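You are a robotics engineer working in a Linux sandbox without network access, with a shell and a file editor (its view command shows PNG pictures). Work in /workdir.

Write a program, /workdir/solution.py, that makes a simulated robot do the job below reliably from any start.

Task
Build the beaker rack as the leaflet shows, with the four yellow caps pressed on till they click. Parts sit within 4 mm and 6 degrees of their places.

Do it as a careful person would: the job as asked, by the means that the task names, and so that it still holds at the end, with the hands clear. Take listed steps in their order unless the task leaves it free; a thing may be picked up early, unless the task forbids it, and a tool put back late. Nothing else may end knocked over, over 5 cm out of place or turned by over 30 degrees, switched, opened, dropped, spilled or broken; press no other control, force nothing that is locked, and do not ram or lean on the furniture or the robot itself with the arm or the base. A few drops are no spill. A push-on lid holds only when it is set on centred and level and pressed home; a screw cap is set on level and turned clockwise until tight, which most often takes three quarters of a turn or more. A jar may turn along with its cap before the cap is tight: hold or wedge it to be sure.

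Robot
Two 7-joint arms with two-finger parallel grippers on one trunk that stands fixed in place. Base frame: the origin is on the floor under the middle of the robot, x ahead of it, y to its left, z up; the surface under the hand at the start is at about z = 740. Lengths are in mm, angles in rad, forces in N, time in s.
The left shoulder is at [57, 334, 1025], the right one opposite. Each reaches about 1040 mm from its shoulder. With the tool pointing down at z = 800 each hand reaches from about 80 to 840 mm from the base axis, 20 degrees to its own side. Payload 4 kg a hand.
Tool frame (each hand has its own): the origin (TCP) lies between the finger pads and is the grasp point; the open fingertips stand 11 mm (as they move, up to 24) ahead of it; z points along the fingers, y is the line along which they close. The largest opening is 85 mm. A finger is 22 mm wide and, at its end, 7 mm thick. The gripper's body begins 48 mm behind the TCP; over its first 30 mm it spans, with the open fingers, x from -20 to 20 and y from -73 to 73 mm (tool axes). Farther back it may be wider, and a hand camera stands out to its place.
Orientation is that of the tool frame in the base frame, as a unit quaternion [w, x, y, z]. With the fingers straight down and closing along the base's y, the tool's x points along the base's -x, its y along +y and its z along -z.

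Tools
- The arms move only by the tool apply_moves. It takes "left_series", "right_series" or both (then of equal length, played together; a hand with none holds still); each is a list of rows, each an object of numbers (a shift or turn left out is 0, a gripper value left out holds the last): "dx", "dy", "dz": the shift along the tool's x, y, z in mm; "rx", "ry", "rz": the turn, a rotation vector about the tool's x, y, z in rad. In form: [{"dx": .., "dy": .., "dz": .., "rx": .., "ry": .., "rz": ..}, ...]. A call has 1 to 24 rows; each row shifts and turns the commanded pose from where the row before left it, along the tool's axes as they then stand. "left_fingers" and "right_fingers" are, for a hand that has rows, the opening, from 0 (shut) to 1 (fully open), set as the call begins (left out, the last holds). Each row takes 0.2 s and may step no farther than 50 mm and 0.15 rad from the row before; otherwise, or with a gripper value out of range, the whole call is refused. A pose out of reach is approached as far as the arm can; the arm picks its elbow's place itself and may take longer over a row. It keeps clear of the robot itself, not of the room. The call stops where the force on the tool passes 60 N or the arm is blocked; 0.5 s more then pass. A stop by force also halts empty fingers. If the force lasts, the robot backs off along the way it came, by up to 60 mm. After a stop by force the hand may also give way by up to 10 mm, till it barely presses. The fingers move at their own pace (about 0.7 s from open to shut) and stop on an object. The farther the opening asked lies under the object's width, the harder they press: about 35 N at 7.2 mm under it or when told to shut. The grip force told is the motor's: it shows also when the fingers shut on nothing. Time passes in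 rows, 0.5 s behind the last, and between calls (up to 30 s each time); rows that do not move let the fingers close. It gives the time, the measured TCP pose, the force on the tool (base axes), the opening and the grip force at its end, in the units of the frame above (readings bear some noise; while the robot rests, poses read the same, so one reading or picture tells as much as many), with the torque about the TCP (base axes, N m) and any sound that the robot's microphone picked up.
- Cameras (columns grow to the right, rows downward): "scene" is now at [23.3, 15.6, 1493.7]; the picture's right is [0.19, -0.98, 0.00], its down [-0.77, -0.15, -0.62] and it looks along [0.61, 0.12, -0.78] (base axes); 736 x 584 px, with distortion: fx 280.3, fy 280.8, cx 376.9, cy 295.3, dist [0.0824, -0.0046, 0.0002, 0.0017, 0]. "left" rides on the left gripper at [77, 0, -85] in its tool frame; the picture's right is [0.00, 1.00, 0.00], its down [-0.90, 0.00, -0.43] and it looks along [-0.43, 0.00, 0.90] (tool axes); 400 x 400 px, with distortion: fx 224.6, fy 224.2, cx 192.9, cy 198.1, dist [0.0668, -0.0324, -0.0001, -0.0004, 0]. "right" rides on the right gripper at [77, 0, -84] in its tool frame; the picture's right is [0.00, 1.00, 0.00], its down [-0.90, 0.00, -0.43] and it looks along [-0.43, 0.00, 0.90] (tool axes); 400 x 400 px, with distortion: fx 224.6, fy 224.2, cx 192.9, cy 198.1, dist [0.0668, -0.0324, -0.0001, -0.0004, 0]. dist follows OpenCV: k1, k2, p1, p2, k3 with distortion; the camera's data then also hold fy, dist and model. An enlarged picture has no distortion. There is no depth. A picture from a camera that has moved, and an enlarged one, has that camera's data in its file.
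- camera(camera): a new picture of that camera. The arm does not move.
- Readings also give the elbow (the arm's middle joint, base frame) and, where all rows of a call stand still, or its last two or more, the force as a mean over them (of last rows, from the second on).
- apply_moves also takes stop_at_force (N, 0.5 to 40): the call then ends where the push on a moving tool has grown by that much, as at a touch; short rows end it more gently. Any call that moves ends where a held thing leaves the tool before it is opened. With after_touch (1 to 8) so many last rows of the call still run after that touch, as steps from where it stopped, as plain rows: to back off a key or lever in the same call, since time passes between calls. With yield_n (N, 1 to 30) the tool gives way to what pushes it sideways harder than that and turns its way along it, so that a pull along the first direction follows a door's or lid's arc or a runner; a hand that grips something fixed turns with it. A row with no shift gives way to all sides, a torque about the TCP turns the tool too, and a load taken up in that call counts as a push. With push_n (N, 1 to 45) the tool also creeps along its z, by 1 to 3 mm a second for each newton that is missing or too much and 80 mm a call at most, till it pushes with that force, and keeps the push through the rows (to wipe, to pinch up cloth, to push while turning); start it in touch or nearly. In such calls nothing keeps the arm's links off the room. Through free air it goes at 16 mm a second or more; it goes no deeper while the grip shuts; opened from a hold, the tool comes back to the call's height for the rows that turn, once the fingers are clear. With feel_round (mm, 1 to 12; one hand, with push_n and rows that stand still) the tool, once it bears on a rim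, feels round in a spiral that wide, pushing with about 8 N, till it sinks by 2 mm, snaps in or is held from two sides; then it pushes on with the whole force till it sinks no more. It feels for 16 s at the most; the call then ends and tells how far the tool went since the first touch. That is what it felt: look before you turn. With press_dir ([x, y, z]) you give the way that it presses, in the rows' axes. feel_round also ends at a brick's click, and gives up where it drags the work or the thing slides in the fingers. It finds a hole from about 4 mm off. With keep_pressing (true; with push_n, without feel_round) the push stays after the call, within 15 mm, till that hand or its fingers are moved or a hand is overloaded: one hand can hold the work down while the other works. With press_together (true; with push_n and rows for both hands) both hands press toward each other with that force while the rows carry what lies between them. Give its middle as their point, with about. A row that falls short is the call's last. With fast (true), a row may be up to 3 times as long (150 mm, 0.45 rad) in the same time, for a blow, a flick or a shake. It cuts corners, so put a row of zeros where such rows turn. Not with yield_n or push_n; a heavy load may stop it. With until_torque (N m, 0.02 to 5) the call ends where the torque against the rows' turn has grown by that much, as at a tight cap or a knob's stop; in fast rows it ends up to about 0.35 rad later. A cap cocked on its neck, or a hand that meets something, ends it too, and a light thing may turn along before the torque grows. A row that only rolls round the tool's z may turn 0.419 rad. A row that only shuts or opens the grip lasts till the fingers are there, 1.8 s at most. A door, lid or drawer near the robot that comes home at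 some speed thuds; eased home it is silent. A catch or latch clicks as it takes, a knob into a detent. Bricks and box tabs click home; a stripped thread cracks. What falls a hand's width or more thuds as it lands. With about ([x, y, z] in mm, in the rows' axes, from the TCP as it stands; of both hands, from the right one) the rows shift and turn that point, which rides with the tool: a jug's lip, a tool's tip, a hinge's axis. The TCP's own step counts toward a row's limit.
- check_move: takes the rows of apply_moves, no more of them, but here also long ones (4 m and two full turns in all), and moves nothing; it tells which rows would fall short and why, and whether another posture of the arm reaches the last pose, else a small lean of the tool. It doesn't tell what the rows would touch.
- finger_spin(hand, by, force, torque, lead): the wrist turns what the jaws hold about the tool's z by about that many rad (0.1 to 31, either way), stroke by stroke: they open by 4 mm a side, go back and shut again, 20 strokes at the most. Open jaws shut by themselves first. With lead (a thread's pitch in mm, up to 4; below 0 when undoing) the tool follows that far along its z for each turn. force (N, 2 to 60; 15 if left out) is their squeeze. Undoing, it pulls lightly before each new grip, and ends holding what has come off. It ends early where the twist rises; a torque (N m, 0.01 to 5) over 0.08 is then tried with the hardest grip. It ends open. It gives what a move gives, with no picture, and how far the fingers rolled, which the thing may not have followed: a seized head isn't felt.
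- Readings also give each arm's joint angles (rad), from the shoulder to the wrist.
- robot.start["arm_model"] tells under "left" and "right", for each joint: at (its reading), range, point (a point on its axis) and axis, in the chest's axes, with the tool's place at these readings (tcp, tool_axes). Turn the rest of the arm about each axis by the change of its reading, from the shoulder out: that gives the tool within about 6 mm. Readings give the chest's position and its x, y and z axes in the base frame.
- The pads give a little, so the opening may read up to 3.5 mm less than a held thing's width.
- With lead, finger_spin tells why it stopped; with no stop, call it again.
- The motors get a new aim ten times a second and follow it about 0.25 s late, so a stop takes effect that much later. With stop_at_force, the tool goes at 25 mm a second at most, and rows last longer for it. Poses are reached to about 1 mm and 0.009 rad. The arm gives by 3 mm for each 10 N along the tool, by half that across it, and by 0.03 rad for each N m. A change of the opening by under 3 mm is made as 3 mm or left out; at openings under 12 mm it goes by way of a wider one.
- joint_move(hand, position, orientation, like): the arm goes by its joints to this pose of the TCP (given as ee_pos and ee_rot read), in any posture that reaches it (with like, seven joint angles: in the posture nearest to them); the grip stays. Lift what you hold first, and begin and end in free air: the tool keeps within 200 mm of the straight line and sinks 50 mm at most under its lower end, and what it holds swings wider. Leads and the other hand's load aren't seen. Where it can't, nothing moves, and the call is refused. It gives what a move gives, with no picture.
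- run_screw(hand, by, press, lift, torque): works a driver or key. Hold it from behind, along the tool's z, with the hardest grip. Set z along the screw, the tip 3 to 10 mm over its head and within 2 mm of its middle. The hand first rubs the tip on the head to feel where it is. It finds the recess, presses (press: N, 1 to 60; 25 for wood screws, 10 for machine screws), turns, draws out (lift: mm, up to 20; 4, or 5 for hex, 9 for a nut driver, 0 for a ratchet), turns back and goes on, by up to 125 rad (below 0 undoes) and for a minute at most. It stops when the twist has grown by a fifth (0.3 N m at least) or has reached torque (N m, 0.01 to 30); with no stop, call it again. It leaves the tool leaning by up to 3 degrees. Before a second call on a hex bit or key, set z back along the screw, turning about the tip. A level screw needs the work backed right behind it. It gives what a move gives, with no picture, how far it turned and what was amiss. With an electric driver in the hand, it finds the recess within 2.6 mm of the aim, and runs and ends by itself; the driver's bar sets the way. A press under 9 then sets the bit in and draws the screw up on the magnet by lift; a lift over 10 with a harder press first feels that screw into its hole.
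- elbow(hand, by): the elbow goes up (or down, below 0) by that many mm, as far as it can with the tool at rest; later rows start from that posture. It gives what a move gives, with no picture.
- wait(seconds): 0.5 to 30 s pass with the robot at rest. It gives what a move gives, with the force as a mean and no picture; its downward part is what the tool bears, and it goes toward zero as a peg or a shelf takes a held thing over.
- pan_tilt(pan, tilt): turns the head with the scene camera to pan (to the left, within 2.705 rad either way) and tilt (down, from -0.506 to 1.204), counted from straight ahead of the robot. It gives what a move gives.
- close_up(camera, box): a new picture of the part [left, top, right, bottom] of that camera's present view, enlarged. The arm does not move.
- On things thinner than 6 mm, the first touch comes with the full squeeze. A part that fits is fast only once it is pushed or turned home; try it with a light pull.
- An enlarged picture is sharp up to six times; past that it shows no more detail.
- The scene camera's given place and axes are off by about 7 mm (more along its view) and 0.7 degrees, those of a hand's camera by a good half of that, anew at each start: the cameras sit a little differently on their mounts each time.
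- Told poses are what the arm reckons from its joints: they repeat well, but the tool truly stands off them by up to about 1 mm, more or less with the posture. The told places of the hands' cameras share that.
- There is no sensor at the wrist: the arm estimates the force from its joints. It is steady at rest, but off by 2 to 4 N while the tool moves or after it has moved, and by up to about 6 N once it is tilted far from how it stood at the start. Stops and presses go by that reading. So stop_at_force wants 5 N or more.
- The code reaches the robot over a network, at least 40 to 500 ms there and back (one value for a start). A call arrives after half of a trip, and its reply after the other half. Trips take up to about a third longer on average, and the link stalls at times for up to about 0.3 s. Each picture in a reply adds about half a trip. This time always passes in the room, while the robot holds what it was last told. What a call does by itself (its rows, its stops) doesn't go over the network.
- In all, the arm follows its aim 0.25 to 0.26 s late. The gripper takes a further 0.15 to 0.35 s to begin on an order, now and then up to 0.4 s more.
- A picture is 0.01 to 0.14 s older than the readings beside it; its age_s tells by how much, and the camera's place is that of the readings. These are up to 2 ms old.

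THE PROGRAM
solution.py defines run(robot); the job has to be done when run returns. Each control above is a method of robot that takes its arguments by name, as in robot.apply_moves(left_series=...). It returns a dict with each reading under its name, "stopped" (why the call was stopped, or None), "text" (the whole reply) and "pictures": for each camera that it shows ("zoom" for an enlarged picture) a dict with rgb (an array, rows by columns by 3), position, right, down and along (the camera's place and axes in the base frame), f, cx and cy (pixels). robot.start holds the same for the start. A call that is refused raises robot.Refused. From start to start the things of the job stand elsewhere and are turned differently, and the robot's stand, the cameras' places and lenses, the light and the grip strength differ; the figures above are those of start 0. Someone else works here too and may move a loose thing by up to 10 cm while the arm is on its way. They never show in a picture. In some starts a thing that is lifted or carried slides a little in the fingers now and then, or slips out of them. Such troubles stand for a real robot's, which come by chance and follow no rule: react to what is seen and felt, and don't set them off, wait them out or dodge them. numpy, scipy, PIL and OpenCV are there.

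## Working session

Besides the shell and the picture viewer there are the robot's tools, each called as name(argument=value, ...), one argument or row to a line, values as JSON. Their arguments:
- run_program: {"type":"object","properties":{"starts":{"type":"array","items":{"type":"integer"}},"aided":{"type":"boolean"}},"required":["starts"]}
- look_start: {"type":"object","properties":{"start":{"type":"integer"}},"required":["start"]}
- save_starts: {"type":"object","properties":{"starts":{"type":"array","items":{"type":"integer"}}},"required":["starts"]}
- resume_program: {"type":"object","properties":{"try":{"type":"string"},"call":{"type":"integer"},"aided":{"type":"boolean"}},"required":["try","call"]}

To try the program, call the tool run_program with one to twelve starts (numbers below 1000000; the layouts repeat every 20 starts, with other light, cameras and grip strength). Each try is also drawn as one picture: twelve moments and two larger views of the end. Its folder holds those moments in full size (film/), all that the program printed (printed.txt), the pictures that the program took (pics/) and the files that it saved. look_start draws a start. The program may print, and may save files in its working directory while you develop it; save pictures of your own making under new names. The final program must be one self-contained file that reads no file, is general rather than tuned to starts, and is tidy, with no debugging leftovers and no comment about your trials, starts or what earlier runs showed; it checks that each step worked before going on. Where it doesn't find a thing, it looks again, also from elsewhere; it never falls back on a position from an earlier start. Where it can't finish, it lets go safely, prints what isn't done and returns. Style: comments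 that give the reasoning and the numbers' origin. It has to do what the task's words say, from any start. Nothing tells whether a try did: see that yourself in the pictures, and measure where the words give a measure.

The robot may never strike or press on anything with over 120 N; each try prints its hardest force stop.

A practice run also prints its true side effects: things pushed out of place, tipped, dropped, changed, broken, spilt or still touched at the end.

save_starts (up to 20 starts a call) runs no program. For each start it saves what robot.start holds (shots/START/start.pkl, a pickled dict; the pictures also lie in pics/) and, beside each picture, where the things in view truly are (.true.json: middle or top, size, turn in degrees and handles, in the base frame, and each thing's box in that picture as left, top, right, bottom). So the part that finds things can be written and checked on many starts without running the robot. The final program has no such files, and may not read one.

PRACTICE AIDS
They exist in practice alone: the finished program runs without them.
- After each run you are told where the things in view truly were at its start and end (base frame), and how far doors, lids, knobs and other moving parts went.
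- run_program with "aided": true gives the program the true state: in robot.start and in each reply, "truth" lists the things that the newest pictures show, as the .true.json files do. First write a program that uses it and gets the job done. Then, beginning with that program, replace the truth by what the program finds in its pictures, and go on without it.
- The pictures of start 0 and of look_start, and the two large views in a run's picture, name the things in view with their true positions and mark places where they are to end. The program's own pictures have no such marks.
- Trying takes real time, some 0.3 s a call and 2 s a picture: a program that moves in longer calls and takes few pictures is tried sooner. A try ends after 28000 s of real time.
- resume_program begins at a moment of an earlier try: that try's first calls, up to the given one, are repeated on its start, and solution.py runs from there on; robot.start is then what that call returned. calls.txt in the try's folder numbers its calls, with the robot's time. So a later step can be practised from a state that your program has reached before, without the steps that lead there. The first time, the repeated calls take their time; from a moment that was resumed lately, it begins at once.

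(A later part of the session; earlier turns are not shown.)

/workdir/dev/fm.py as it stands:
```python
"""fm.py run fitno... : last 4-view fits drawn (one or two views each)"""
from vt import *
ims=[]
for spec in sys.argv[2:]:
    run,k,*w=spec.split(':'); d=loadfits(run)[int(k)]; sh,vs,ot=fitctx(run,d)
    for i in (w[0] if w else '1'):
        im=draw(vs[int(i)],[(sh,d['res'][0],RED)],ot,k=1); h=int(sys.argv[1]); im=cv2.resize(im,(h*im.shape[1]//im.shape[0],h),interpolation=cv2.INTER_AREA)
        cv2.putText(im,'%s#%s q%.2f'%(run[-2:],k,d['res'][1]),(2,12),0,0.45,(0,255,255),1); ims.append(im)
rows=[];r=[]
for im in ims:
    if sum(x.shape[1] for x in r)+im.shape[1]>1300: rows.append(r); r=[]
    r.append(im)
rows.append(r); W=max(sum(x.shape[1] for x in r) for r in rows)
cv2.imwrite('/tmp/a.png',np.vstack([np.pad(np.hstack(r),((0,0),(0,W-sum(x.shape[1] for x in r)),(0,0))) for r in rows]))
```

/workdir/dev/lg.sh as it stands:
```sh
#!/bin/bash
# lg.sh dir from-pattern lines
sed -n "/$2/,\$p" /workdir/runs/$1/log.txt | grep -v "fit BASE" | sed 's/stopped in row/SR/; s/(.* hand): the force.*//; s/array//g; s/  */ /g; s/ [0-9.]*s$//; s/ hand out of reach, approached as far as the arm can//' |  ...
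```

```bash
cd /workdir/dev; n(){ grep -A${4:-12} "$2" ../runs/$1/log.txt | grep -m1 "$3" | grep -o "#[0-9]*" | tr -d '#'; }; a=$(n 022_start21 "STAGED DROP 6" "seek"); b=$(n 022_start22 "STAGED DROP 11" "seek"); c=$(n 022_start22 "STAGED DROP 13" seek); d=$(n 022_start31 "FOUND 672.4" "fit CAP"); e=$(n 022_start21 "FOUND 367.9" "fit POST"); echo $a $b $c $d $e; python fm.py 260 022_start21:$a:012 022_start22:$b:012 022_start22:$c:012 022_start31:$d:0 022_start21:$e:0; ./lg.sh 022_start21 "FOUND 367.9" 70 170 | grep -E "PLAN|call [0-9]+ [lr]"; grep -B4 "passed its limit" ../runs/022_start31/log.txt | head -5 | cut -c14-150
```

```text
92 168 252 274 199
1091 PLAN ('3.88', 'left', (10, 16), 'pick', ([320.4, 53.1, 766.9]), 'yaw -166', ([ 50., -1., -86.]), 'place yaw -93', ([ -5., -86., -50.]))
call 436 left [322.6, 56.4, 795.5] F [-1.6, 0.0, 0.0] 15.9 SR 5 
PLAN ('2.22', 'left', (10, 24), 'pick', ([317. , 49.7, 765.1]), 'yaw -168', ([ 68., 16., -71.]), 'place yaw -93', ([ -4., -71., -71.]))
call 462 left [317.5, 48.9, 789.7] F [-1.4, 0.1, -1.3] 24.3 SR 6 
PLAN ('2.75', 'right', (10, 16), 'pick', ([317.2, 48.5, 764.4]), 'yaw 189', ([ 66., 23., -71.]), 'place yaw 87', ([ 4., 71., -71.]))
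call 485 right [318.5, 39.6, 867.4] F [1.5, -2.2, 0.3] 15.9 {'right': "row 18 (row 18: the arm would meet the robot's body; short by 28.0 mm and 0.0 rad)"}
PLAN ('2.70', 'left', (10, 24), 'pick', ([316.6, 51.2, 764.7]), 'yaw 14', ([ 69., 9., -72.]), 'place yaw -124', ([ 39., 59., -71.]))
call 509 left [316.2, 53.8, 809.7] F [-1.2, -0.6, -1.1] 24.0 {'left': "row 1 (row 1: the arm would meet the robot's body; short by 6.0 mm and 0.0 rad)"}
PLAN None 0.4s
LAY_ASIDE cap 14 call 793
PLAN None 0.4s
DRAG cap 14 call 793
  call 795 left [494.8, 26.3, 857.2] F [-1.7, -0.2, -2.9] 0.0 stopped in row 3 (left hand): the force on the tool passed its limit at 60 
```

View /tmp/a.png

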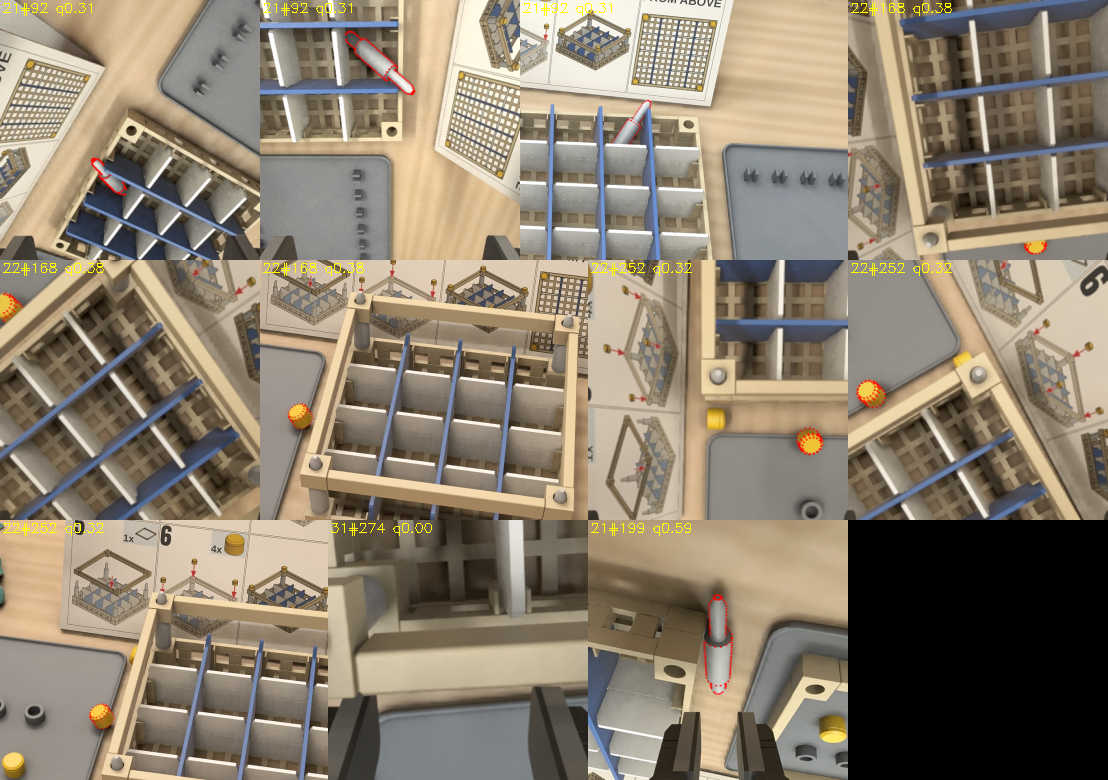

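```bash
cd /workdir/dev; for s in 21 22 31; do grep -E "fit POST \[[0-9]+, [0-9]+, [0-9]+, [0-9]+\]" ../runs/022_start$s/log.txt | sed 's/  */ /g; s/.* q //; s/ |.*//' | awk '{printf "%s(%d,%d) ",$1,$2,$3}' | cut -c1-330; echo; done; ./lg.sh 022_start21 "DRAG post" 4 150;  ./lg.sh 022_start31 "DRAG cap 14" 40 120 | grep -E "^ ?call"
```

```text
0.26(565,-94) 0.23(557,-89) 0.21(565,-94) 0.22(557,-89) 0.25(565,-94) 0.27(557,-88) 0.26(565,-94) 0.24(557,-89) 0.21(565,-94) 0.22(557,-89) 0.26(566,-94) 0.27(557,-89) 0.22(565,-94) 0.23(557,-89) 0.20(565,-94) 0.21(557,-89) 0.21(565,-94) 0.19(560,-90) 0.23(565,-94) 0.24(557,-88) 0.21(565,-94) 0.23(557,-89) 0.23(565,-94) 0.24(557

0.37(674,80) 0.28(674,85) 0.39(577,161) 0.21(575,161) 0.54(555,257) 0.38(555,267) 

0.57(561,213) 0.35(563,212) 0.42(598,167) 0.31(598,169) 0.46(688,28) 0.35(688,28) 

1014 DRAG post 9 call 408
1033 call 411 right [374.1, 72.7, 778.7] F [0.3, 0.8, -0.1] 0.0 SR 16 
1039 call 412 right [294.1, 66.7, 776.1] F [1.4, -0.9, -0.3] 0.0 
1040 FIND post 9 call 413
call 733 left [498.5, 33.4, 786.7] F [-1.0, -0.3, 3.4] 0.0 SR 15 
call 734 left [410.4, 54.3, 784.2] F [-0.8, -0.3, 0.5] 0.0 
call 735 left [379.5, 61.4, 783.5] F [0.4, -1.7, 0.5] 0.0 
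call 754 left [495.6, 33.0, 786.5] F [-0.5, 0.4, 1.9] 0.0 SR 16 
call 755 left [404.8, 30.5, 785.4] F [1.6, -0.1, 0.5] 0.0 
call 756 left [385.4, 30.1, 785.1] F [0.7, 0.4, 0.0] 0.0 
call 775 left [490.1, 31.4, 796.3] F [0.1, -0.1, 1.2] 0.0 SR 12 
call 776 left [402.5, 51.8, 793.8] F [0.1, -1.7, -0.7] 0.0 
call 777 left [383.5, 56.5, 793.7] F [-0.9, -0.4, -0.5] 0.0 
```

```bash
cd /workdir/dev && wc -l src/* && cat build.sh && cat ed.py && cat src/a_geom.py
```

```text
  266 src/a_geom.py
  325 src/b_vision.py
  146 src/c_arm.py
   95 src/d_parts.py
  537 src/e_job.py
   71 src/z_hooks.py
 1440 total
#!/bin/bash
# build.sh [extra hook files]: dev build with logging
cd /workdir/dev; cat src/[a-y]_*.py > sol.py; cat sol.py src/z_hooks.py "$@" > ../solution.py; python -c "
import sys; sys.path.insert(0,'/workdir'); import solution"; rm -rf /workdir/__pycache__
def sub(f,a,b):
    f='/workdir/dev/src/'+{'a':'a_geom','b':'b_vision','c':'c_arm','d':'d_parts','e':'e_job','z':'z_hooks'}[f]+'.py'
    s=open(f).read(); assert s.count(a)==1,(f,a,s.count(a)); open(f,'w').write(s.replace(a,b))
"""Builds the beaker rack: three grey dividers, three blue ones, four posts, the top frame, four caps.

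Every part has a solid model, and its pose is found by fitting the model's edges to pictures. Each
part goes through one loop: locate it, take it, measure it again in the hand just above its place,
lower it till it touches, let go, and look whether it sits. A part that has slid, has been moved or
has fallen merely enters that loop in another pose. Lengths are in mm and angles in rad; poses are
4 x 4 matrices in the robot's base frame.
"""
from collections import namedtuple
from contextlib import suppress
from copy import copy
from functools import lru_cache
from itertools import product

import cv2
import numpy as np
from scipy.optimize import least_squares
from scipy.spatial import ConvexHull
from scipy.spatial.transform import Rotation

TABLE = 740.0
UP = np.array([0.0, 0.0, 1.0])
inv = np.linalg.inv
norm = np.linalg.norm
RNG = np.random.default_rng(0)


# ---------------------------------------------------------------------------------------- poses

def pose(shift=(0, 0, 0), turn=(0, 0, 0)):
    """A pose from a shift and a rotation vector; rows of them give a stack of poses."""
    shift, turn = np.broadcast_arrays(np.asarray(shift, float), np.asarray(turn, float))
    out = np.zeros(shift.shape[:-1] + (4, 4))
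    out[..., :3, :3] = Rotation.from_rotvec(turn.copy()).as_matrix()
    out[..., :3, 3] = shift
    out[..., 3, 3] = 1
    return out


def six(T):
    """The shift and rotation vector of a pose, as six numbers."""
    return np.concatenate([T[..., :3, 3], Rotation.from_matrix(T[..., :3, :3]).as_rotvec()], axis=-1)


def carry(T, points):
    return np.asarray(points, float) @ T[:3, :3].T + T[:3, 3]


def raised(T, by):
    return pose(by * UP) @ T


def unit(v):
    return v / (norm(v, axis=-1, keepdims=True) + 1e-12)


def wrap(angle, middle=0.0, period=2 * np.pi):
    return (angle - middle + period / 2) % period + middle - period / 2


def spun(T, towards):
    """The pose(s) turned about their own z so that their x leans as far as it can `towards`."""
    out = T.copy()
    out[..., :3, 1] = unit(np.cross(T[..., :3, 2], towards + np.array([1e-6, 2e-6, 0])))
    out[..., :3, 0] = np.cross(out[..., :3, 1], T[..., :3, 2])
    return out


# --------------------------------------------------------------------------------- solid models

def box(xs, ys, zs):
    return np.array(list(product(xs, ys, zs)), float)


def ring(radius, z, count=12):
    angles = (np.arange(count) + 0.5) * 2 * np.pi / count
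    return np.c_[radius * np.cos(angles), radius * np.sin(angles), np.full(count, z)]


def fourfold(solids):
    return [carry(pose(turn=k * np.pi / 2 * UP), solid) for k in range(4) for solid in solids]


def circle_edge(centre, radius, faces, count):
    """Edge samples on a level circle. Its two faces look out (0), up (90), in (180) or down (-90 degrees)."""
    return [(centre + radius * r, np.cross(UP, r), *(np.cos(a) * r + np.sin(a) * UP for a in np.radians(faces)),
             2 * np.pi * radius / count) for r in ring(1, 0, count)]


class Shape:
    """A rigid thing as a union of convex solids, with sample points along its edges.

    A sample is its point, the edge's direction, the normals of the two faces that meet there, and
    the length of edge that it stands for.
    """
    is_round = False

    def __init__(self, solids, more_edges=(), spacing=4.0):
        self.solids, self.spacing = solids, spacing
        self.corners = np.vstack(solids)
        self.outermost = self.corners[ConvexHull(self.corners).vertices]
        self.radius = norm(self.corners, axis=1).max()
        self.hulls = [ConvexHull(solid) for solid in solids]
        faces = [np.unique(hull.equations.round(6) + 0.0, axis=0) for hull in self.hulls]
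        self.planes = np.vstack(faces)
        self.first = np.cumsum([0] + [len(f) for f in faces[:-1]])
        samples = self.edge_samples() + list(more_edges)
        self.points, self.tangents, self.normals_a, self.normals_b, self.lengths = map(np.array, zip(*samples))
        self.flip = pose(2 * self.points[:, 2].mean() * UP, (np.pi, 0, 0))      # turns it over on the spot
        squares = (self.points ** 2).mean(0)
        self.levers = np.sqrt(squares.sum() - squares)      # how far a turn of 1 rad about each axis moves the edges

    def edge_samples(self):
        samples = []
        for hull in self.hulls:
            for i, neighbours in enumerate(hull.neighbors):
                for j in neighbours[neighbours > i]:
                    a, b = hull.equations[i, :3], hull.equations[j, :3]
                    if a @ b > 0.999:
                        continue
                    p, q = hull.points[np.intersect1d(hull.simplices[i], hull.simplices[j])]
                    count = int(np.ceil(norm(q - p) / self.spacing))
                    samples += [(p + (q - p) * (k + 0.5) / count, unit(q - p), a, b, norm(q - p) / count)
                                for k in range(count)]
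        # A sample that also lies on a second solid is on a seam, not on an edge.
        touched = (self.distances(np.array([s[0] for s in samples])) < 0.05).sum(axis=1)
        return [s for s, count in zip(samples, touched) if count == 1]

    def distances(self, points):
        """How far each point is outside each solid (a lower bound; negative inside)."""
        return np.maximum.reduceat(points @ self.planes[:, :3].T + self.planes[:, 3], self.first, axis=1)

    def lowest(self, poses):
        """The height of the shape's lowest point, at each of these poses."""
        return (poses[..., 2, :3] @ self.outermost.T).min(-1) + poses[..., 2, 3]

    def hides(self, eye, points, grow):
        """Whether the shape, grown by so much, cuts the line from the eye to each point."""
        height = self.planes[:, :3] @ eye + self.planes[:, 3] - grow
        rate = (points - eye) @ self.planes[:, :3].T + 1e-9
        crossing = -height / rate
        enter = np.maximum.reduceat(np.where(rate < 0, crossing, 0), self.first, axis=1)
        leave = np.minimum.reduceat(np.where(rate > 0, crossing, 1), self.first, axis=1)
        return ((enter > 0) & (enter < np.minimum(leave, 1))).any(axis=1)    # the camera's own case has enter = 0


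class RoundShape(Shape):
    """A turned part, from sections (radius, z, radius, z) and visible circles. It is drawn with its x towards the eye."""
    is_round = True

    def __init__(self, sections, rims):
        self.sections = sections
        solids = [np.vstack([ring(r0, z0), ring(r1, z1)]) for r0, z0, r1, z1 in sections]
        super().__init__(solids, [s for r, z, *faces in rims for s in circle_edge(z * UP, r, faces, 16)])

    def edge_samples(self):
        samples, front = [], np.array([1.0, 0, 0])
        for (r0, z0, r1, z1), side in product(self.sections, (-1, 1)):
            p, q = np.array([0, side * r0, z0]), np.array([0, side * r1, z1])
            count = int(np.ceil(norm(q - p) / 2.5))
            lean = np.array([0, 1e-3 * side, 0])
            samples += [(p + (q - p) * (k + 0.5) / count, unit(q - p), lean + front, lean - front, norm(q - p) / count)
                        for k in range(count)]
        return samples


# The kit's measures, in mm, as read off enlarged pictures. Each model's origin is its middle.
PITCH = 57.0        # from slot to slot
CORNER = 108.0      # from the rack's middle to a post, along each axis
CORNERS = [np.array([x, y, 0]) * CORNER for x, y in ((1, -1), (-1, -1), (1, 1), (-1, 1))]


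def divider_shape(slots_up):
    """228 x 4 x 56, with three slots 5.2 wide and half as deep as the plate, and chamfered lead-ins."""
    side = 1 if slots_up else -1
    end_cut = {1: 3, -1: 6}     # the upper corners are cut back by 3 mm, the lower ones by 6

    def plate(x0, x1, half, cut0, cut1):
        outline = [(x0, 0), (x1, 0), (x0, 28 - cut0), (x0 + 3, 28), (x1, 28 - cut1), (x1 - 3, 28)]
        return np.array([(x, y, half * z) for x, z in outline for y in (-2, 2)], float)

    bounds = [-114] + [x + d for x in (-PITCH, 0, PITCH) for d in (-2.6, 2.6)] + [114]
    cuts = [end_cut[side]] + [6] * 6 + [end_cut[side]]
    teeth = [plate(*bounds[k:k + 2], side, *cuts[k:k + 2]) for k in range(0, 8, 2)]
    return Shape(teeth + [plate(-114, 114, -side, end_cut[-side], end_cut[-side])])


def square_shape(half_height, wall, hole, more=()):
    """240 mm square: four walls between 24 mm corner blocks, each of which has a hole."""
    zs = (-half_height, half_height)
    side = [box((120 - wall, 120), (-96, 96), zs), box((96, 120), (96, 120), zs), *more]
    return Shape(fourfold(side), [s for c in CORNERS for s in circle_edge(c + half_height * UP, hole, (90, 180), 20)])


RIBS = [box((107, 115), (y + 2.6 * s, y + 6.1 * s), (-15, 20)) for y in (-PITCH, 0, PITCH) for s in (-1, 1)]
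BASE = square_shape(20, 5, 6.5, RIBS)
FRAME = square_shape(10, 10, 5.5)
GREY, BLUE = divider_shape(True), divider_shape(False)
POST = RoundShape([(4.25, -48.5, 6, -45.5), (6, -45.5, 6, -28.5), (9, -28.5, 9, 16.5), (5, 16.5, 5, 43.5),
                   (5, 43.5, 2, 48.5)], [(4.25, -48.5, 0, -90), (9, -28.5, 0, -90), (9, 16.5, 0, 90), (2, 48.5, 0, 90)])
# Only the hole, a seam and the chamfer tell a cap's top from its underside.
CAP = RoundShape([(11, -8.5, 11, 6.5), (11, 6.5, 9, 8.5)],
                 [(5.4, -8.5, -90, -90), (11, -8.5, 0, -90), (11, 3.5, 0, 0), (11, 6.5, 0, 45), (9, 8.5, 45, 90)])

# What the kit comes on. The dividers stand 34 mm apart in clips; the posts stand in a row of collars
# inside the frame, opposite a row of caps. These layouts only tell where to look first.
CLIP_ROWS = 34.0 * np.array([2.5, 1.5, 0.5, -0.5, -1.5, -2.5])
TRAY_ROWS = (66.0, 22.0, -22.0, -66.0)


def tray_shapes(x, y, fittings):
    """A tray's floor, and apart from it its rim and fittings, whose edges a search has to ignore."""
    rim = [box((s * (x - 6), s * (x + 6)), (-y, y), (0, 4)) for s in (-1, 1)]
    rim += [box((-x, x), (s * (y - 6), s * (y + 6)), (0, 4)) for s in (-1, 1)]
    return Shape([box((-x, x), (-y, y), (0, 4))]), Shape(rim + fittings)


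DIVIDER_TRAY, CLIPS = tray_shapes(135, 117, [box((x - 6, x + 6), (y - 6, y + 6), (4, 20)) for x in (-87, 87) for y in CLIP_ROWS])
FRAME_TRAY, COLLARS = tray_shapes(142, 142, [np.vstack([ring(10, 4), ring(10, 16)]) + [35, y, 0] for y in TRAY_ROWS])
BLUE_TRIO = Shape([solid + [0, y, 0] for solid in BLUE.solids for y in (-34, 0, 34)])
# The leaflet leans back at about 45 degrees from as little as 135 mm behind the base's middle.
LEAFLET = Shape([box((132 + 20 * k, 400), (-330, 330), (24 * k, 24 * k + 24)) for k in range(10)], spacing=20)


def fingertip(opening):
    """How far the fingertips stand ahead of the TCP: they swing on 57 mm links, from 11 to 24 mm."""
    return np.sqrt(57 ** 2 - (opening / 2 - 5) ** 2) - 32.5


@lru_cache(maxsize=None)
def hand_shape(opening):
    """The gripper, its camera and the wrist, in the tool frame; drawn over pictures and a little stout."""
    y, tip = opening / 2, fingertip(opening)

    def link(half_width, outline):
        return np.array([(x, y_, z) for x in (-half_width, half_width) for y_, z in outline], float)

    pad = [(x, y_, z) for x, z in ((7, tip), (11, tip - 4), (11, tip - 38)) for y_ in (y, y + 7)]
    finger = [np.array(pad + [(-x, y_, z) for x, y_, z in pad]),
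              link(8, [(y + 7, tip - 2), (y + 12, tip - 7), (y + 7, tip - 38), (y + 14, tip - 38)]),
              link(19.5, [(y + 1, tip - 41), (y + 13, tip - 38), (y + 32, tip - 47), (6, -78), (60, -95),
                          (56 + y * 0.4, -85 + y * 0.3)])]
    return Shape(finger + [f * [1, -1, 1] for f in finger] + [
        np.vstack([box((-20, 20), (-30, 30), (-66,)), ring(41, -85), ring(46, -150)]),
        np.vstack([ring(49, -135), ring(49, -320)]),
        box((45, 100), (-19, 19), (-125, -88)),     # the camera
        box((20, 75), (-50, 50), (-175, -140)),     # its bracket
        box((-75, -35), (-20, 20), (-120, -80))])   # the box opposite


LIMB = Shape([np.vstack([ring(85, -250), ring(85, 250)])], spacing=100)     # an upper arm or a forearm


class Body:
    """A shape at a pose."""

    def __init__(self, shape, where, colour=''):
        self.shape, self.pose, self.colour = shape, where, colour

    def distance(self, points):
        return self.shape.distances(carry(inv(self.pose), points)).min(axis=1)

    def hides(self, eye, points, grow):
        back = inv(self.pose)
        return self.shape.hides(carry(back, eye), carry(back, points), grow)
```

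```bash
cd /workdir/dev && cat src/b_vision.py
```

```text
# --------------------------------------------------------------------------------------- vision

def ramp(value, low, high):
    return np.clip((value - low) / (high - low), 0, 1)


# How much a pixel looks like each material, from 0 to 1. They are ratios, so that shade and the
# cameras' exposure matter little; the bounds lie between the material and the wood or the trays.
COLOURS = {
    'blue': lambda r, g, b: ramp((b - np.maximum(r, g)) / (b + 20), 0.12, 0.24),
    'yellow': lambda r, g, b: ramp((np.minimum(r, g) - b) / (r + 20), 0.35, 0.48),
    'pale grey': lambda r, g, b: ramp(abs(r - b) / (r + 20), 0.2, 0.11) * ramp(g, 60, 200),
    'grey': lambda r, g, b: ramp(abs(r - b) / (r + 20), 0.2, 0.11) * ramp(g, 40, 150),
    'beige': lambda r, g, b: ramp((r - b) / (r + 20), 0.08, 0.2) * ramp(g, 50, 140),
}
BASE_COLOUR = np.array([215, 195, 155])     # as it looks where the trays look neutral


def sample(image, uv):
    uv = uv.astype(np.float32)
    return cv2.remap(image, uv[..., 0], uv[..., 1], cv2.INTER_LINEAR, borderMode=cv2.BORDER_CONSTANT)


def slopes(image):
    return [cv2.Sobel(image, cv2.CV_32F, dx, 1 - dx, scale=1 / 8) for dx in (1, 0)]


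def camera_pose(picture):
    axes = np.column_stack([picture[key] for key in ('right', 'down', 'along')])
    return pose(picture['position'], Rotation.from_matrix(axes).as_rotvec())


class View:
    """An undistorted picture, its camera's pose, and the robot's own bodies at that moment."""

    def __init__(self, picture, mount, gains, robot_bodies):
        self.told = camera_pose(picture)
        self.camera = self.told @ mount
        self.f, self.centre = picture['f'], np.array([picture['cx'], picture['cy']])
        self.robot_bodies = robot_bodies
        self.rgb = cv2.GaussianBlur((picture['rgb'] * gains).astype(np.float32), (0, 0), 0.8)
        self.size = np.array(self.rgb.shape[1::-1])
        self.gx, self.gy = slopes(self.rgb)
        # The slope that counts as half an edge: a step of some 10 grey levels, more in a grainy picture.
        self.faint = 2.0 + 1.5 * np.percentile(norm(self.gx, axis=2), 30)

    @property
    def eye(self):
        return self.camera[:3, 3]

    def project(self, points):
        local = (points - self.eye) @ self.camera[:3, :3]
        return self.centre + self.f * local[..., :2] / np.maximum(local[..., 2:], 1)

    def pixels_per_mm(self, point):
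        return self.f / max((point - self.eye) @ self.camera[:3, 2], 40)

    def posed(self, shape, T):
        return spun(T, self.eye - T[..., :3, 3]) if shape.is_round else T

    def visible(self, shape, T, others):
        """The indices of the edge samples that are in the picture and that nothing hides."""
        T = self.posed(shape, T)
        points, eye = carry(T, shape.points), carry(inv(T), self.eye)
        uv, sight = self.project(points), eye - shape.points
        faces = np.maximum((sight * shape.normals_a).sum(1), (sight * shape.normals_b).sum(1)) > 0
        index = np.flatnonzero(faces & (uv > 4).all(1) & (uv < self.size - 5).all(1))
        for body, grow in [(Body(shape, T), -0.4)] + [(b, 0.3) for b in others] + [(b, 1.5) for b in self.robot_bodies]:
            index = index[~body.hides(self.eye, points[index], grow)]
        return index

    def cover(self, bodies):
        """A mask of the pixels that these bodies take up."""
        mask = np.zeros(self.rgb.shape[:2], np.uint8)
        for body in bodies:
            for solid in body.shape.solids:
                points = carry(body.pose, solid)
                points = points[(points - self.eye) @ self.camera[:3, 2] > 5]
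                if len(points) > 2:
                    cv2.fillConvexPoly(mask, cv2.convexHull(self.project(points).round().astype(np.int32)), 1)
        return cv2.dilate(mask, np.ones((5, 5), np.uint8)) > 0

    def without(self, bodies):
        """A copy of the view from which the edges of these bodies are wiped; of rough models, all that they cover."""
        mask = self.cover([body for body in bodies if body.shape in (LEAFLET, CLIPS, COLLARS)]).astype(np.uint8)
        for body in bodies:
            shape, T = body.shape, self.posed(body.shape, body.pose)
            index = self.visible(shape, T, [])
            half = shape.tangents[index] * shape.lengths[index, None] / 2
            ends = [self.project(carry(T, shape.points[index] + side * half)) for side in (-1, 1)]
            width = int(2 + 1.5 * self.pixels_per_mm(T[:3, 3]))
            cv2.polylines(mask, list(np.stack(ends, axis=1).round().astype(np.int32)), False, 1, width)
        wiped = copy(self)
        wiped.gx, wiped.gy = (np.where(mask[..., None], 0, slope) for slope in (self.gx, self.gy))
        return wiped

    def cues(self, colour, ignored):
        """Per pixel: the thinned edges beside a colour, as doubled-angle vectors, and the likeness to it.

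        With doubled angles an edge along a model's edge counts for it and one across it against it,
        so that a lattice or other clutter sums to nothing.
        """
        xx, yy, xy = [(a * b).sum(2) for a, b in ((self.gx, self.gx), (self.gy, self.gy), (self.gx, self.gy))]
        energy = np.hypot(xx - yy, 2 * xy) + 1e-6
        angle = np.arctan2(2 * xy, xx - yy) / 2
        grid, step = np.indices(energy.shape)[::-1].transpose(1, 2, 0), np.dstack([np.cos(angle), np.sin(angle)])
        crest = energy >= np.maximum(sample(energy, grid + step), sample(energy, grid - step))
        likeness = COLOURS[colour](*self.rgb.transpose(2, 0, 1))
        beside = ramp(cv2.dilate(likeness, np.ones((5, 5), np.uint8)), -0.05, 0.3)
        weight = crest * beside / (energy + 3 * self.faint ** 2)
        return np.dstack([weight * (xx - yy), weight * 2 * xy, likeness * ~self.cover(ignored)]).astype(np.float32)


class Evidence:
    """Scores many poses of a shape at once against one view, blurred so that near misses count."""

    def __init__(self, view, shape, colour, index, ignored, near):
        self.view, self.shape = view, shape
        stride = len(index) // 130 + 1      # some 100 samples are enough for a search
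        self.index, self.lengths = index[::stride], shape.lengths[index[::stride]] * stride
        self.cues, self.zoom = view.cues(colour, ignored), view.pixels_per_mm(near)

    def blur(self, mm):
        # The maps are shrunk till the blur is 1.5 of their pixels; 3.8 = 1.5 sqrt(2 pi) scales a clean edge to 1.
        size = np.ceil(self.view.size / max(1.0, mm * self.zoom / 1.5)).astype(int)
        self.shrink = size / self.view.size
        maps = cv2.GaussianBlur(cv2.resize(self.cues, tuple(size), interpolation=cv2.INTER_AREA), (0, 0), 1.5)
        self.maps = 3.8 * np.dstack([maps[..., :2] / np.float32(self.shrink[0]), *slopes(maps[..., 2])])

    def score(self, poses):
        """The length of edge, in mm, that the picture bears out, plus the outline with the right colour inside."""
        view, shape, index = self.view, self.shape, self.index
        if not len(index):
            return np.zeros(len(poses))
        local = (inv(view.camera) @ view.posed(shape, poses))[:, :3].astype(np.float32)

        def turned(vectors):
            return (local[:, :, :3] @ vectors[index].T.astype(np.float32)).transpose(1, 0, 2)

        point = turned(shape.points) + local[:, :, 3].T[:, :, None]
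        a, b = turned(shape.normals_a), turned(shape.normals_b)
        front_a, front_b = (point * a).sum(0) < 0, (point * b).sum(0) < 0
        across = np.cross(point, turned(shape.tangents), axis=0)    # normal of the plane through eye and edge
        length = np.hypot(across[0], across[1]) + 1e-6
        nx, ny = across[:2] / length * np.sign((across * (a + b)).sum(0))
        depth = np.maximum(point[2], 1)
        uv = view.centre + view.f * (point[:2] / depth).transpose(1, 2, 0)
        cos2, sin2, cx, cy = sample(self.maps, (uv + 0.5) * self.shrink - 0.5).transpose(2, 0, 1)
        edge = np.clip(cos2 * (nx * nx - ny * ny) + sin2 * 2 * nx * ny, -0.5, 1) - 0.1
        outline = front_a != front_b
        gain = edge * (outline + 0.5 * (front_a & front_b)) - 1.5 * outline * (cx * nx + cy * ny)
        return (gain * np.minimum(length / depth, 1)) @ self.lengths


class Guess:
    """A guessed pose, and its uncertainty along and about some axes (the thing's own, if none are given)."""

    def __init__(self, where, spread, axes=None):
        self.pose, self.spread = where, np.asarray(spread, float)
        self.pivot = np.eye(4) if axes is None else inv(where) @ axes

    def moved(self, poses, steps):
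        return poses @ self.pivot @ pose(steps[..., :3], steps[..., 3:]) @ inv(self.pivot)

    def offsets(self, poses):
        return six(inv(self.pose @ self.pivot) @ poses @ self.pivot)


def level_guess(where, shift, turn):
    """A guess for a thing that may have been pushed about, but neither lifted nor tilted."""
    return Guess(where, (shift, shift, 0.3, 0.002, 0.002, turn), pose(where[:3, 3]))


def climb(shape, seeds, evidence, guess, blurs, penalty, keep, cell):
    """Lets the best seeds climb by random steps through ever sharper maps; returns the best few.

    Of seeds that stand alike within `cell` times the blur only one is kept, so that one decoy can't take all places.
    """
    def score(poses):
        return np.concatenate([sum(e.score(chunk) for e in evidence) - penalty(chunk)
                               for chunk in np.array_split(poses, len(poses) // 500 + 1)])

    # A step moves the shape's edges by about the blur, so a long, thin part may roll far in one.
    squares = (carry(inv(guess.pivot), shape.points) ** 2).mean(0)
    levers = np.r_[1, 1, 1, np.sqrt(squares.sum() - squares)]
    poses = seeds
    for blur in blurs:
        for e in evidence:
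            e.blur(blur)
        scores = score(poses)
        order = np.argsort(-scores)
        cells = np.c_[poses[order, :3, 3] / (cell * blur), poses[order, :3, 2]].round()
        best = order[np.sort(np.unique(cells, axis=0, return_index=True)[1])[:keep]]
        poses, scores = poses[best], scores[best]
        stride = np.minimum(0.7 * blur / levers, 0.5 * guess.spread)
        for _ in range(6):
            size = (10 * len(poses), 6)
            trials = guess.moved(np.repeat(poses, 10, axis=0), RNG.normal(size=size) * stride * (RNG.random(size) < 0.6))
            gains = score(trials).reshape(-1, 10)
            better = gains.max(1) > scores
            poses[better] = trials[10 * np.arange(len(poses)) + gains.argmax(1)][better]
            scores = np.maximum(scores, gains.max(1))
        keep = max(keep // 2, 4)
    return poses[np.argsort(-scores)]


def refine(shape, T, guess, views, others):
    """Gauss-Newton fit of the visible edges to the nearest crests in the pictures.

    Returns the pose, the length of edge that lies on a crest, and the length that should be visible.
    """
    offsets = np.arange(-5, 5.1, 0.5)
    for round_no, reach in enumerate((2.5, 2.0, 1.5, 1.2, 1.0, 1.0)):
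        if round_no % 3 == 0:
            seen = [view.visible(shape, T, others) for view in views]
        matrix, vector = np.diag(guess.spread ** -2), -guess.offsets(T) / guess.spread ** 2
        matched = shown = 0.0
        for view, index in zip(views, seen):
            if not len(index):
                continue
            drawn, axes = view.posed(shape, T), T @ guess.pivot
            points = carry(drawn, shape.points[index])
            uv, depth = view.project(points), (points - view.eye) @ view.camera[:3, 2]
            across = np.cross(points - view.eye, shape.tangents[index] @ drawn[:3, :3].T)
            normal = across @ view.camera[:3, :2]
            length = norm(normal, axis=1) + 1e-6
            normal, across = normal / length[:, None], across / length[:, None]
            line = uv[:, None] + offsets[:, None] * normal[:, None]
            gx, gy = sample(view.gx, line), sample(view.gy, line)
            nx, ny = normal[:, 0, None, None], normal[:, 1, None, None]
            slope, slant = norm(gx * nx + gy * ny, axis=2), norm(gy * nx - gx * ny, axis=2)
            left, mid, right = slope[:, :-2], slope[:, 1:-1], slope[:, 2:]
            crest = (mid > left) & (mid >= right) & (slant[:, 1:-1] < 0.6 * mid)
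            offset = offsets[1:-1] + 0.25 * crest * (right - left) / np.maximum(2 * mid - left - right, 1e-6)
            weight = crest * mid ** 2 / (mid ** 2 + 3 * view.faint ** 2) * np.exp(-0.5 * (offset / reach) ** 2)
            pick = np.arange(len(index)), weight.argmax(1)
            lengths = shape.lengths[index] * np.minimum(length / depth, 1)
            weight, offset = weight[pick] * lengths, offset[pick]
            matched, shown = matched + weight.sum(), shown + lengths.sum()
            push = (across * (view.f / depth)[:, None]) @ axes[:3, :3]
            jacobian = np.c_[push, np.cross(carry(inv(axes), points), push)]
            # Each 10 mm of edge counts as one measurement, good to 0.5 pixel and 0.3 mm of the model.
            weight = weight / 10 / (0.5 ** 2 + (0.3 * view.f / depth) ** 2)
            matrix, vector = matrix + (jacobian.T * weight) @ jacobian, vector + jacobian.T @ (weight * offset)
        T = guess.moved(T, np.linalg.solve(matrix, vector))
    return T, matched, shown


def apart(shape, T, other):
    """The farthest that any point of the shape lies from where it would be at the other pose."""
    if shape.is_round:
        T = spun(T, other[:3, 0])
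    return norm(carry(T, shape.corners) - carry(other, shape.corners), axis=1).max()


def best_of(shape, candidates, count, guess_for, views, others, penalty):
    """Refines so many distinct candidates; returns the best pose and the share of its edges that is borne out."""
    tried = []
    for T in candidates:
        if len(tried) < count and all(apart(shape, T, other) > 1.5 for other in tried):
            tried.append(T)
    fits = [refine(shape, T, guess_for(T), views, others) for T in tried]
    T, matched, shown = max(fits, key=lambda f: f[1] - 0.25 * f[2] - penalty(f[0]))
    return T, matched / (shown + 0.3 * shape.radius)


def fit(shape, colour, guess, views, others):
    """The pose near a guess, and how well the pictures bear it out (0 to 1)."""
    evidence = [Evidence(v, shape, colour, v.visible(shape, guess.pose, others), [], guess.pose[:3, 3]) for v in views]

    def penalty(poses):
        return 0.015 * shape.radius * ((guess.offsets(poses) / guess.spread) ** 2).sum(-1)

    seeds = guess.moved(guess.pose, RNG.normal(size=(500, 6)) * guess.spread * np.linspace(0, 1.5, 500)[:, None])
    doubt = max(guess.spread[:3].max(), guess.spread[3:].max() * shape.radius)
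    found = climb(shape, seeds, evidence, guess, [b for b in (6, 3) if b < 0.7 * doubt] + [1.5, 0.8], penalty, 16, 0.3)
    return best_of(shape, [found[0], guess.pose, *found[1:]], 4, lambda T: guess, views, others, penalty)


LEVEL, ANYHOW = (20, 20, 0.3, 0.002, 0.002, 0.2), (20, 20, 20, 0.5, 0.5, 0.5)     # how freely a search may step


def seek(shape, colour, seeds, spread, views, others, hints=()):
    """The best pose among widely strewn seeds and a few hints. What known things of that colour explain is left out."""
    views = [view.without(others) for view in views]
    alike = [body for body in others if body.shape is LEAFLET or colour in body.colour]     # pale grey is grey, too
    evidence = [Evidence(v, shape, colour, np.arange(len(shape.points)), alike + v.robot_bodies, seeds[:, :3, 3].mean(0))
                for v in views]

    def sunk(poses):
        return 0.1 * shape.radius * np.maximum(TABLE - 2 - shape.lowest(poses), 0)

    def unlikely(T):
        inside = sum(shape.lengths[body.distance(carry(T, shape.points)) < -1].sum() for body in others)
        return sunk(T) + 4 * inside - sum(e.score(T[None])[0] for e in evidence)

    blurs = [blur for blur in (10, 6, 3, 1.5) if blur < 0.7 * shape.levers.min()]
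    found = climb(shape, seeds, evidence, Guess(seeds[0], spread), blurs, sunk, 240, 2)
    return best_of(shape, [*hints, *found], 10, lambda T: Guess(T, spread), views, others, unlikely)


def seek_base(view):
    """The base is as pale as the table and full of edges; what stands out is its square of four dark holes."""
    cell, origin = 2.0, np.array([150, -550, TABLE + 40])
    plane = origin + cell * np.indices((400, 550, 1)).reshape(3, 400, 550).transpose(1, 2, 0)
    top, green, blue = sample(view.rgb, view.project(plane)).transpose(2, 0, 1)
    around = cv2.morphologyEx(top, cv2.MORPH_CLOSE, cv2.getStructuringElement(cv2.MORPH_ELLIPSE, (9, 9)))
    spots = cv2.GaussianBlur((around - top) / (around + 40), (0, 0), 1.5)
    near = cv2.dilate(spots, np.ones((3, 3), np.uint8))
    peaks = np.argwhere(spots == near)
    peaks = peaks[np.argsort(-spots[tuple(peaks.T)])[:400]]
    # Two peaks make one side. A camera that is nearer or farther than told scales it by a few per cent.
    sides = peaks[:, None] - peaks
    scales = norm(sides, axis=2) * cell / (2 * CORNER)
    ends, starts = np.argwhere(abs(scales - 1) < 0.09)[:32000].T        # OpenCV samples no longer rows
    sides, scales = sides[ends, starts], scales[ends, starts]
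    corners = peaks[starts] + np.stack([0 * sides, sides, sides @ [[0, 1], [-1, 0]], sides @ [[1, 1], [-1, 1]]])
    # The frame has the same four holes, but the dark tray shows between them.
    pale = sample(cv2.blur(COLOURS['beige'](top, green, blue), (80, 80)), corners.mean(axis=0, keepdims=True)[..., ::-1])[0]
    merit = sample(near, corners[..., ::-1]).min(axis=0) * pale ** 2
    centres = view.eye + (origin + cell * corners.mean(axis=0) @ np.eye(2, 3) - view.eye) / scales[:, None]
    squares = pose(centres - 20 * UP, wrap(np.arctan2(sides[:, 1:], sides[:, :1]), 0, np.pi / 2) * UP)
    best = np.argsort(-merit)[:(merit >= 0.6 * merit.max()).sum()]
    return best_of(BASE, squares[best], 10, lambda T: Guess(T, (3, 3, 3, 0.015, 0.015, 0.02)), [view], [], lambda T: 0)
```

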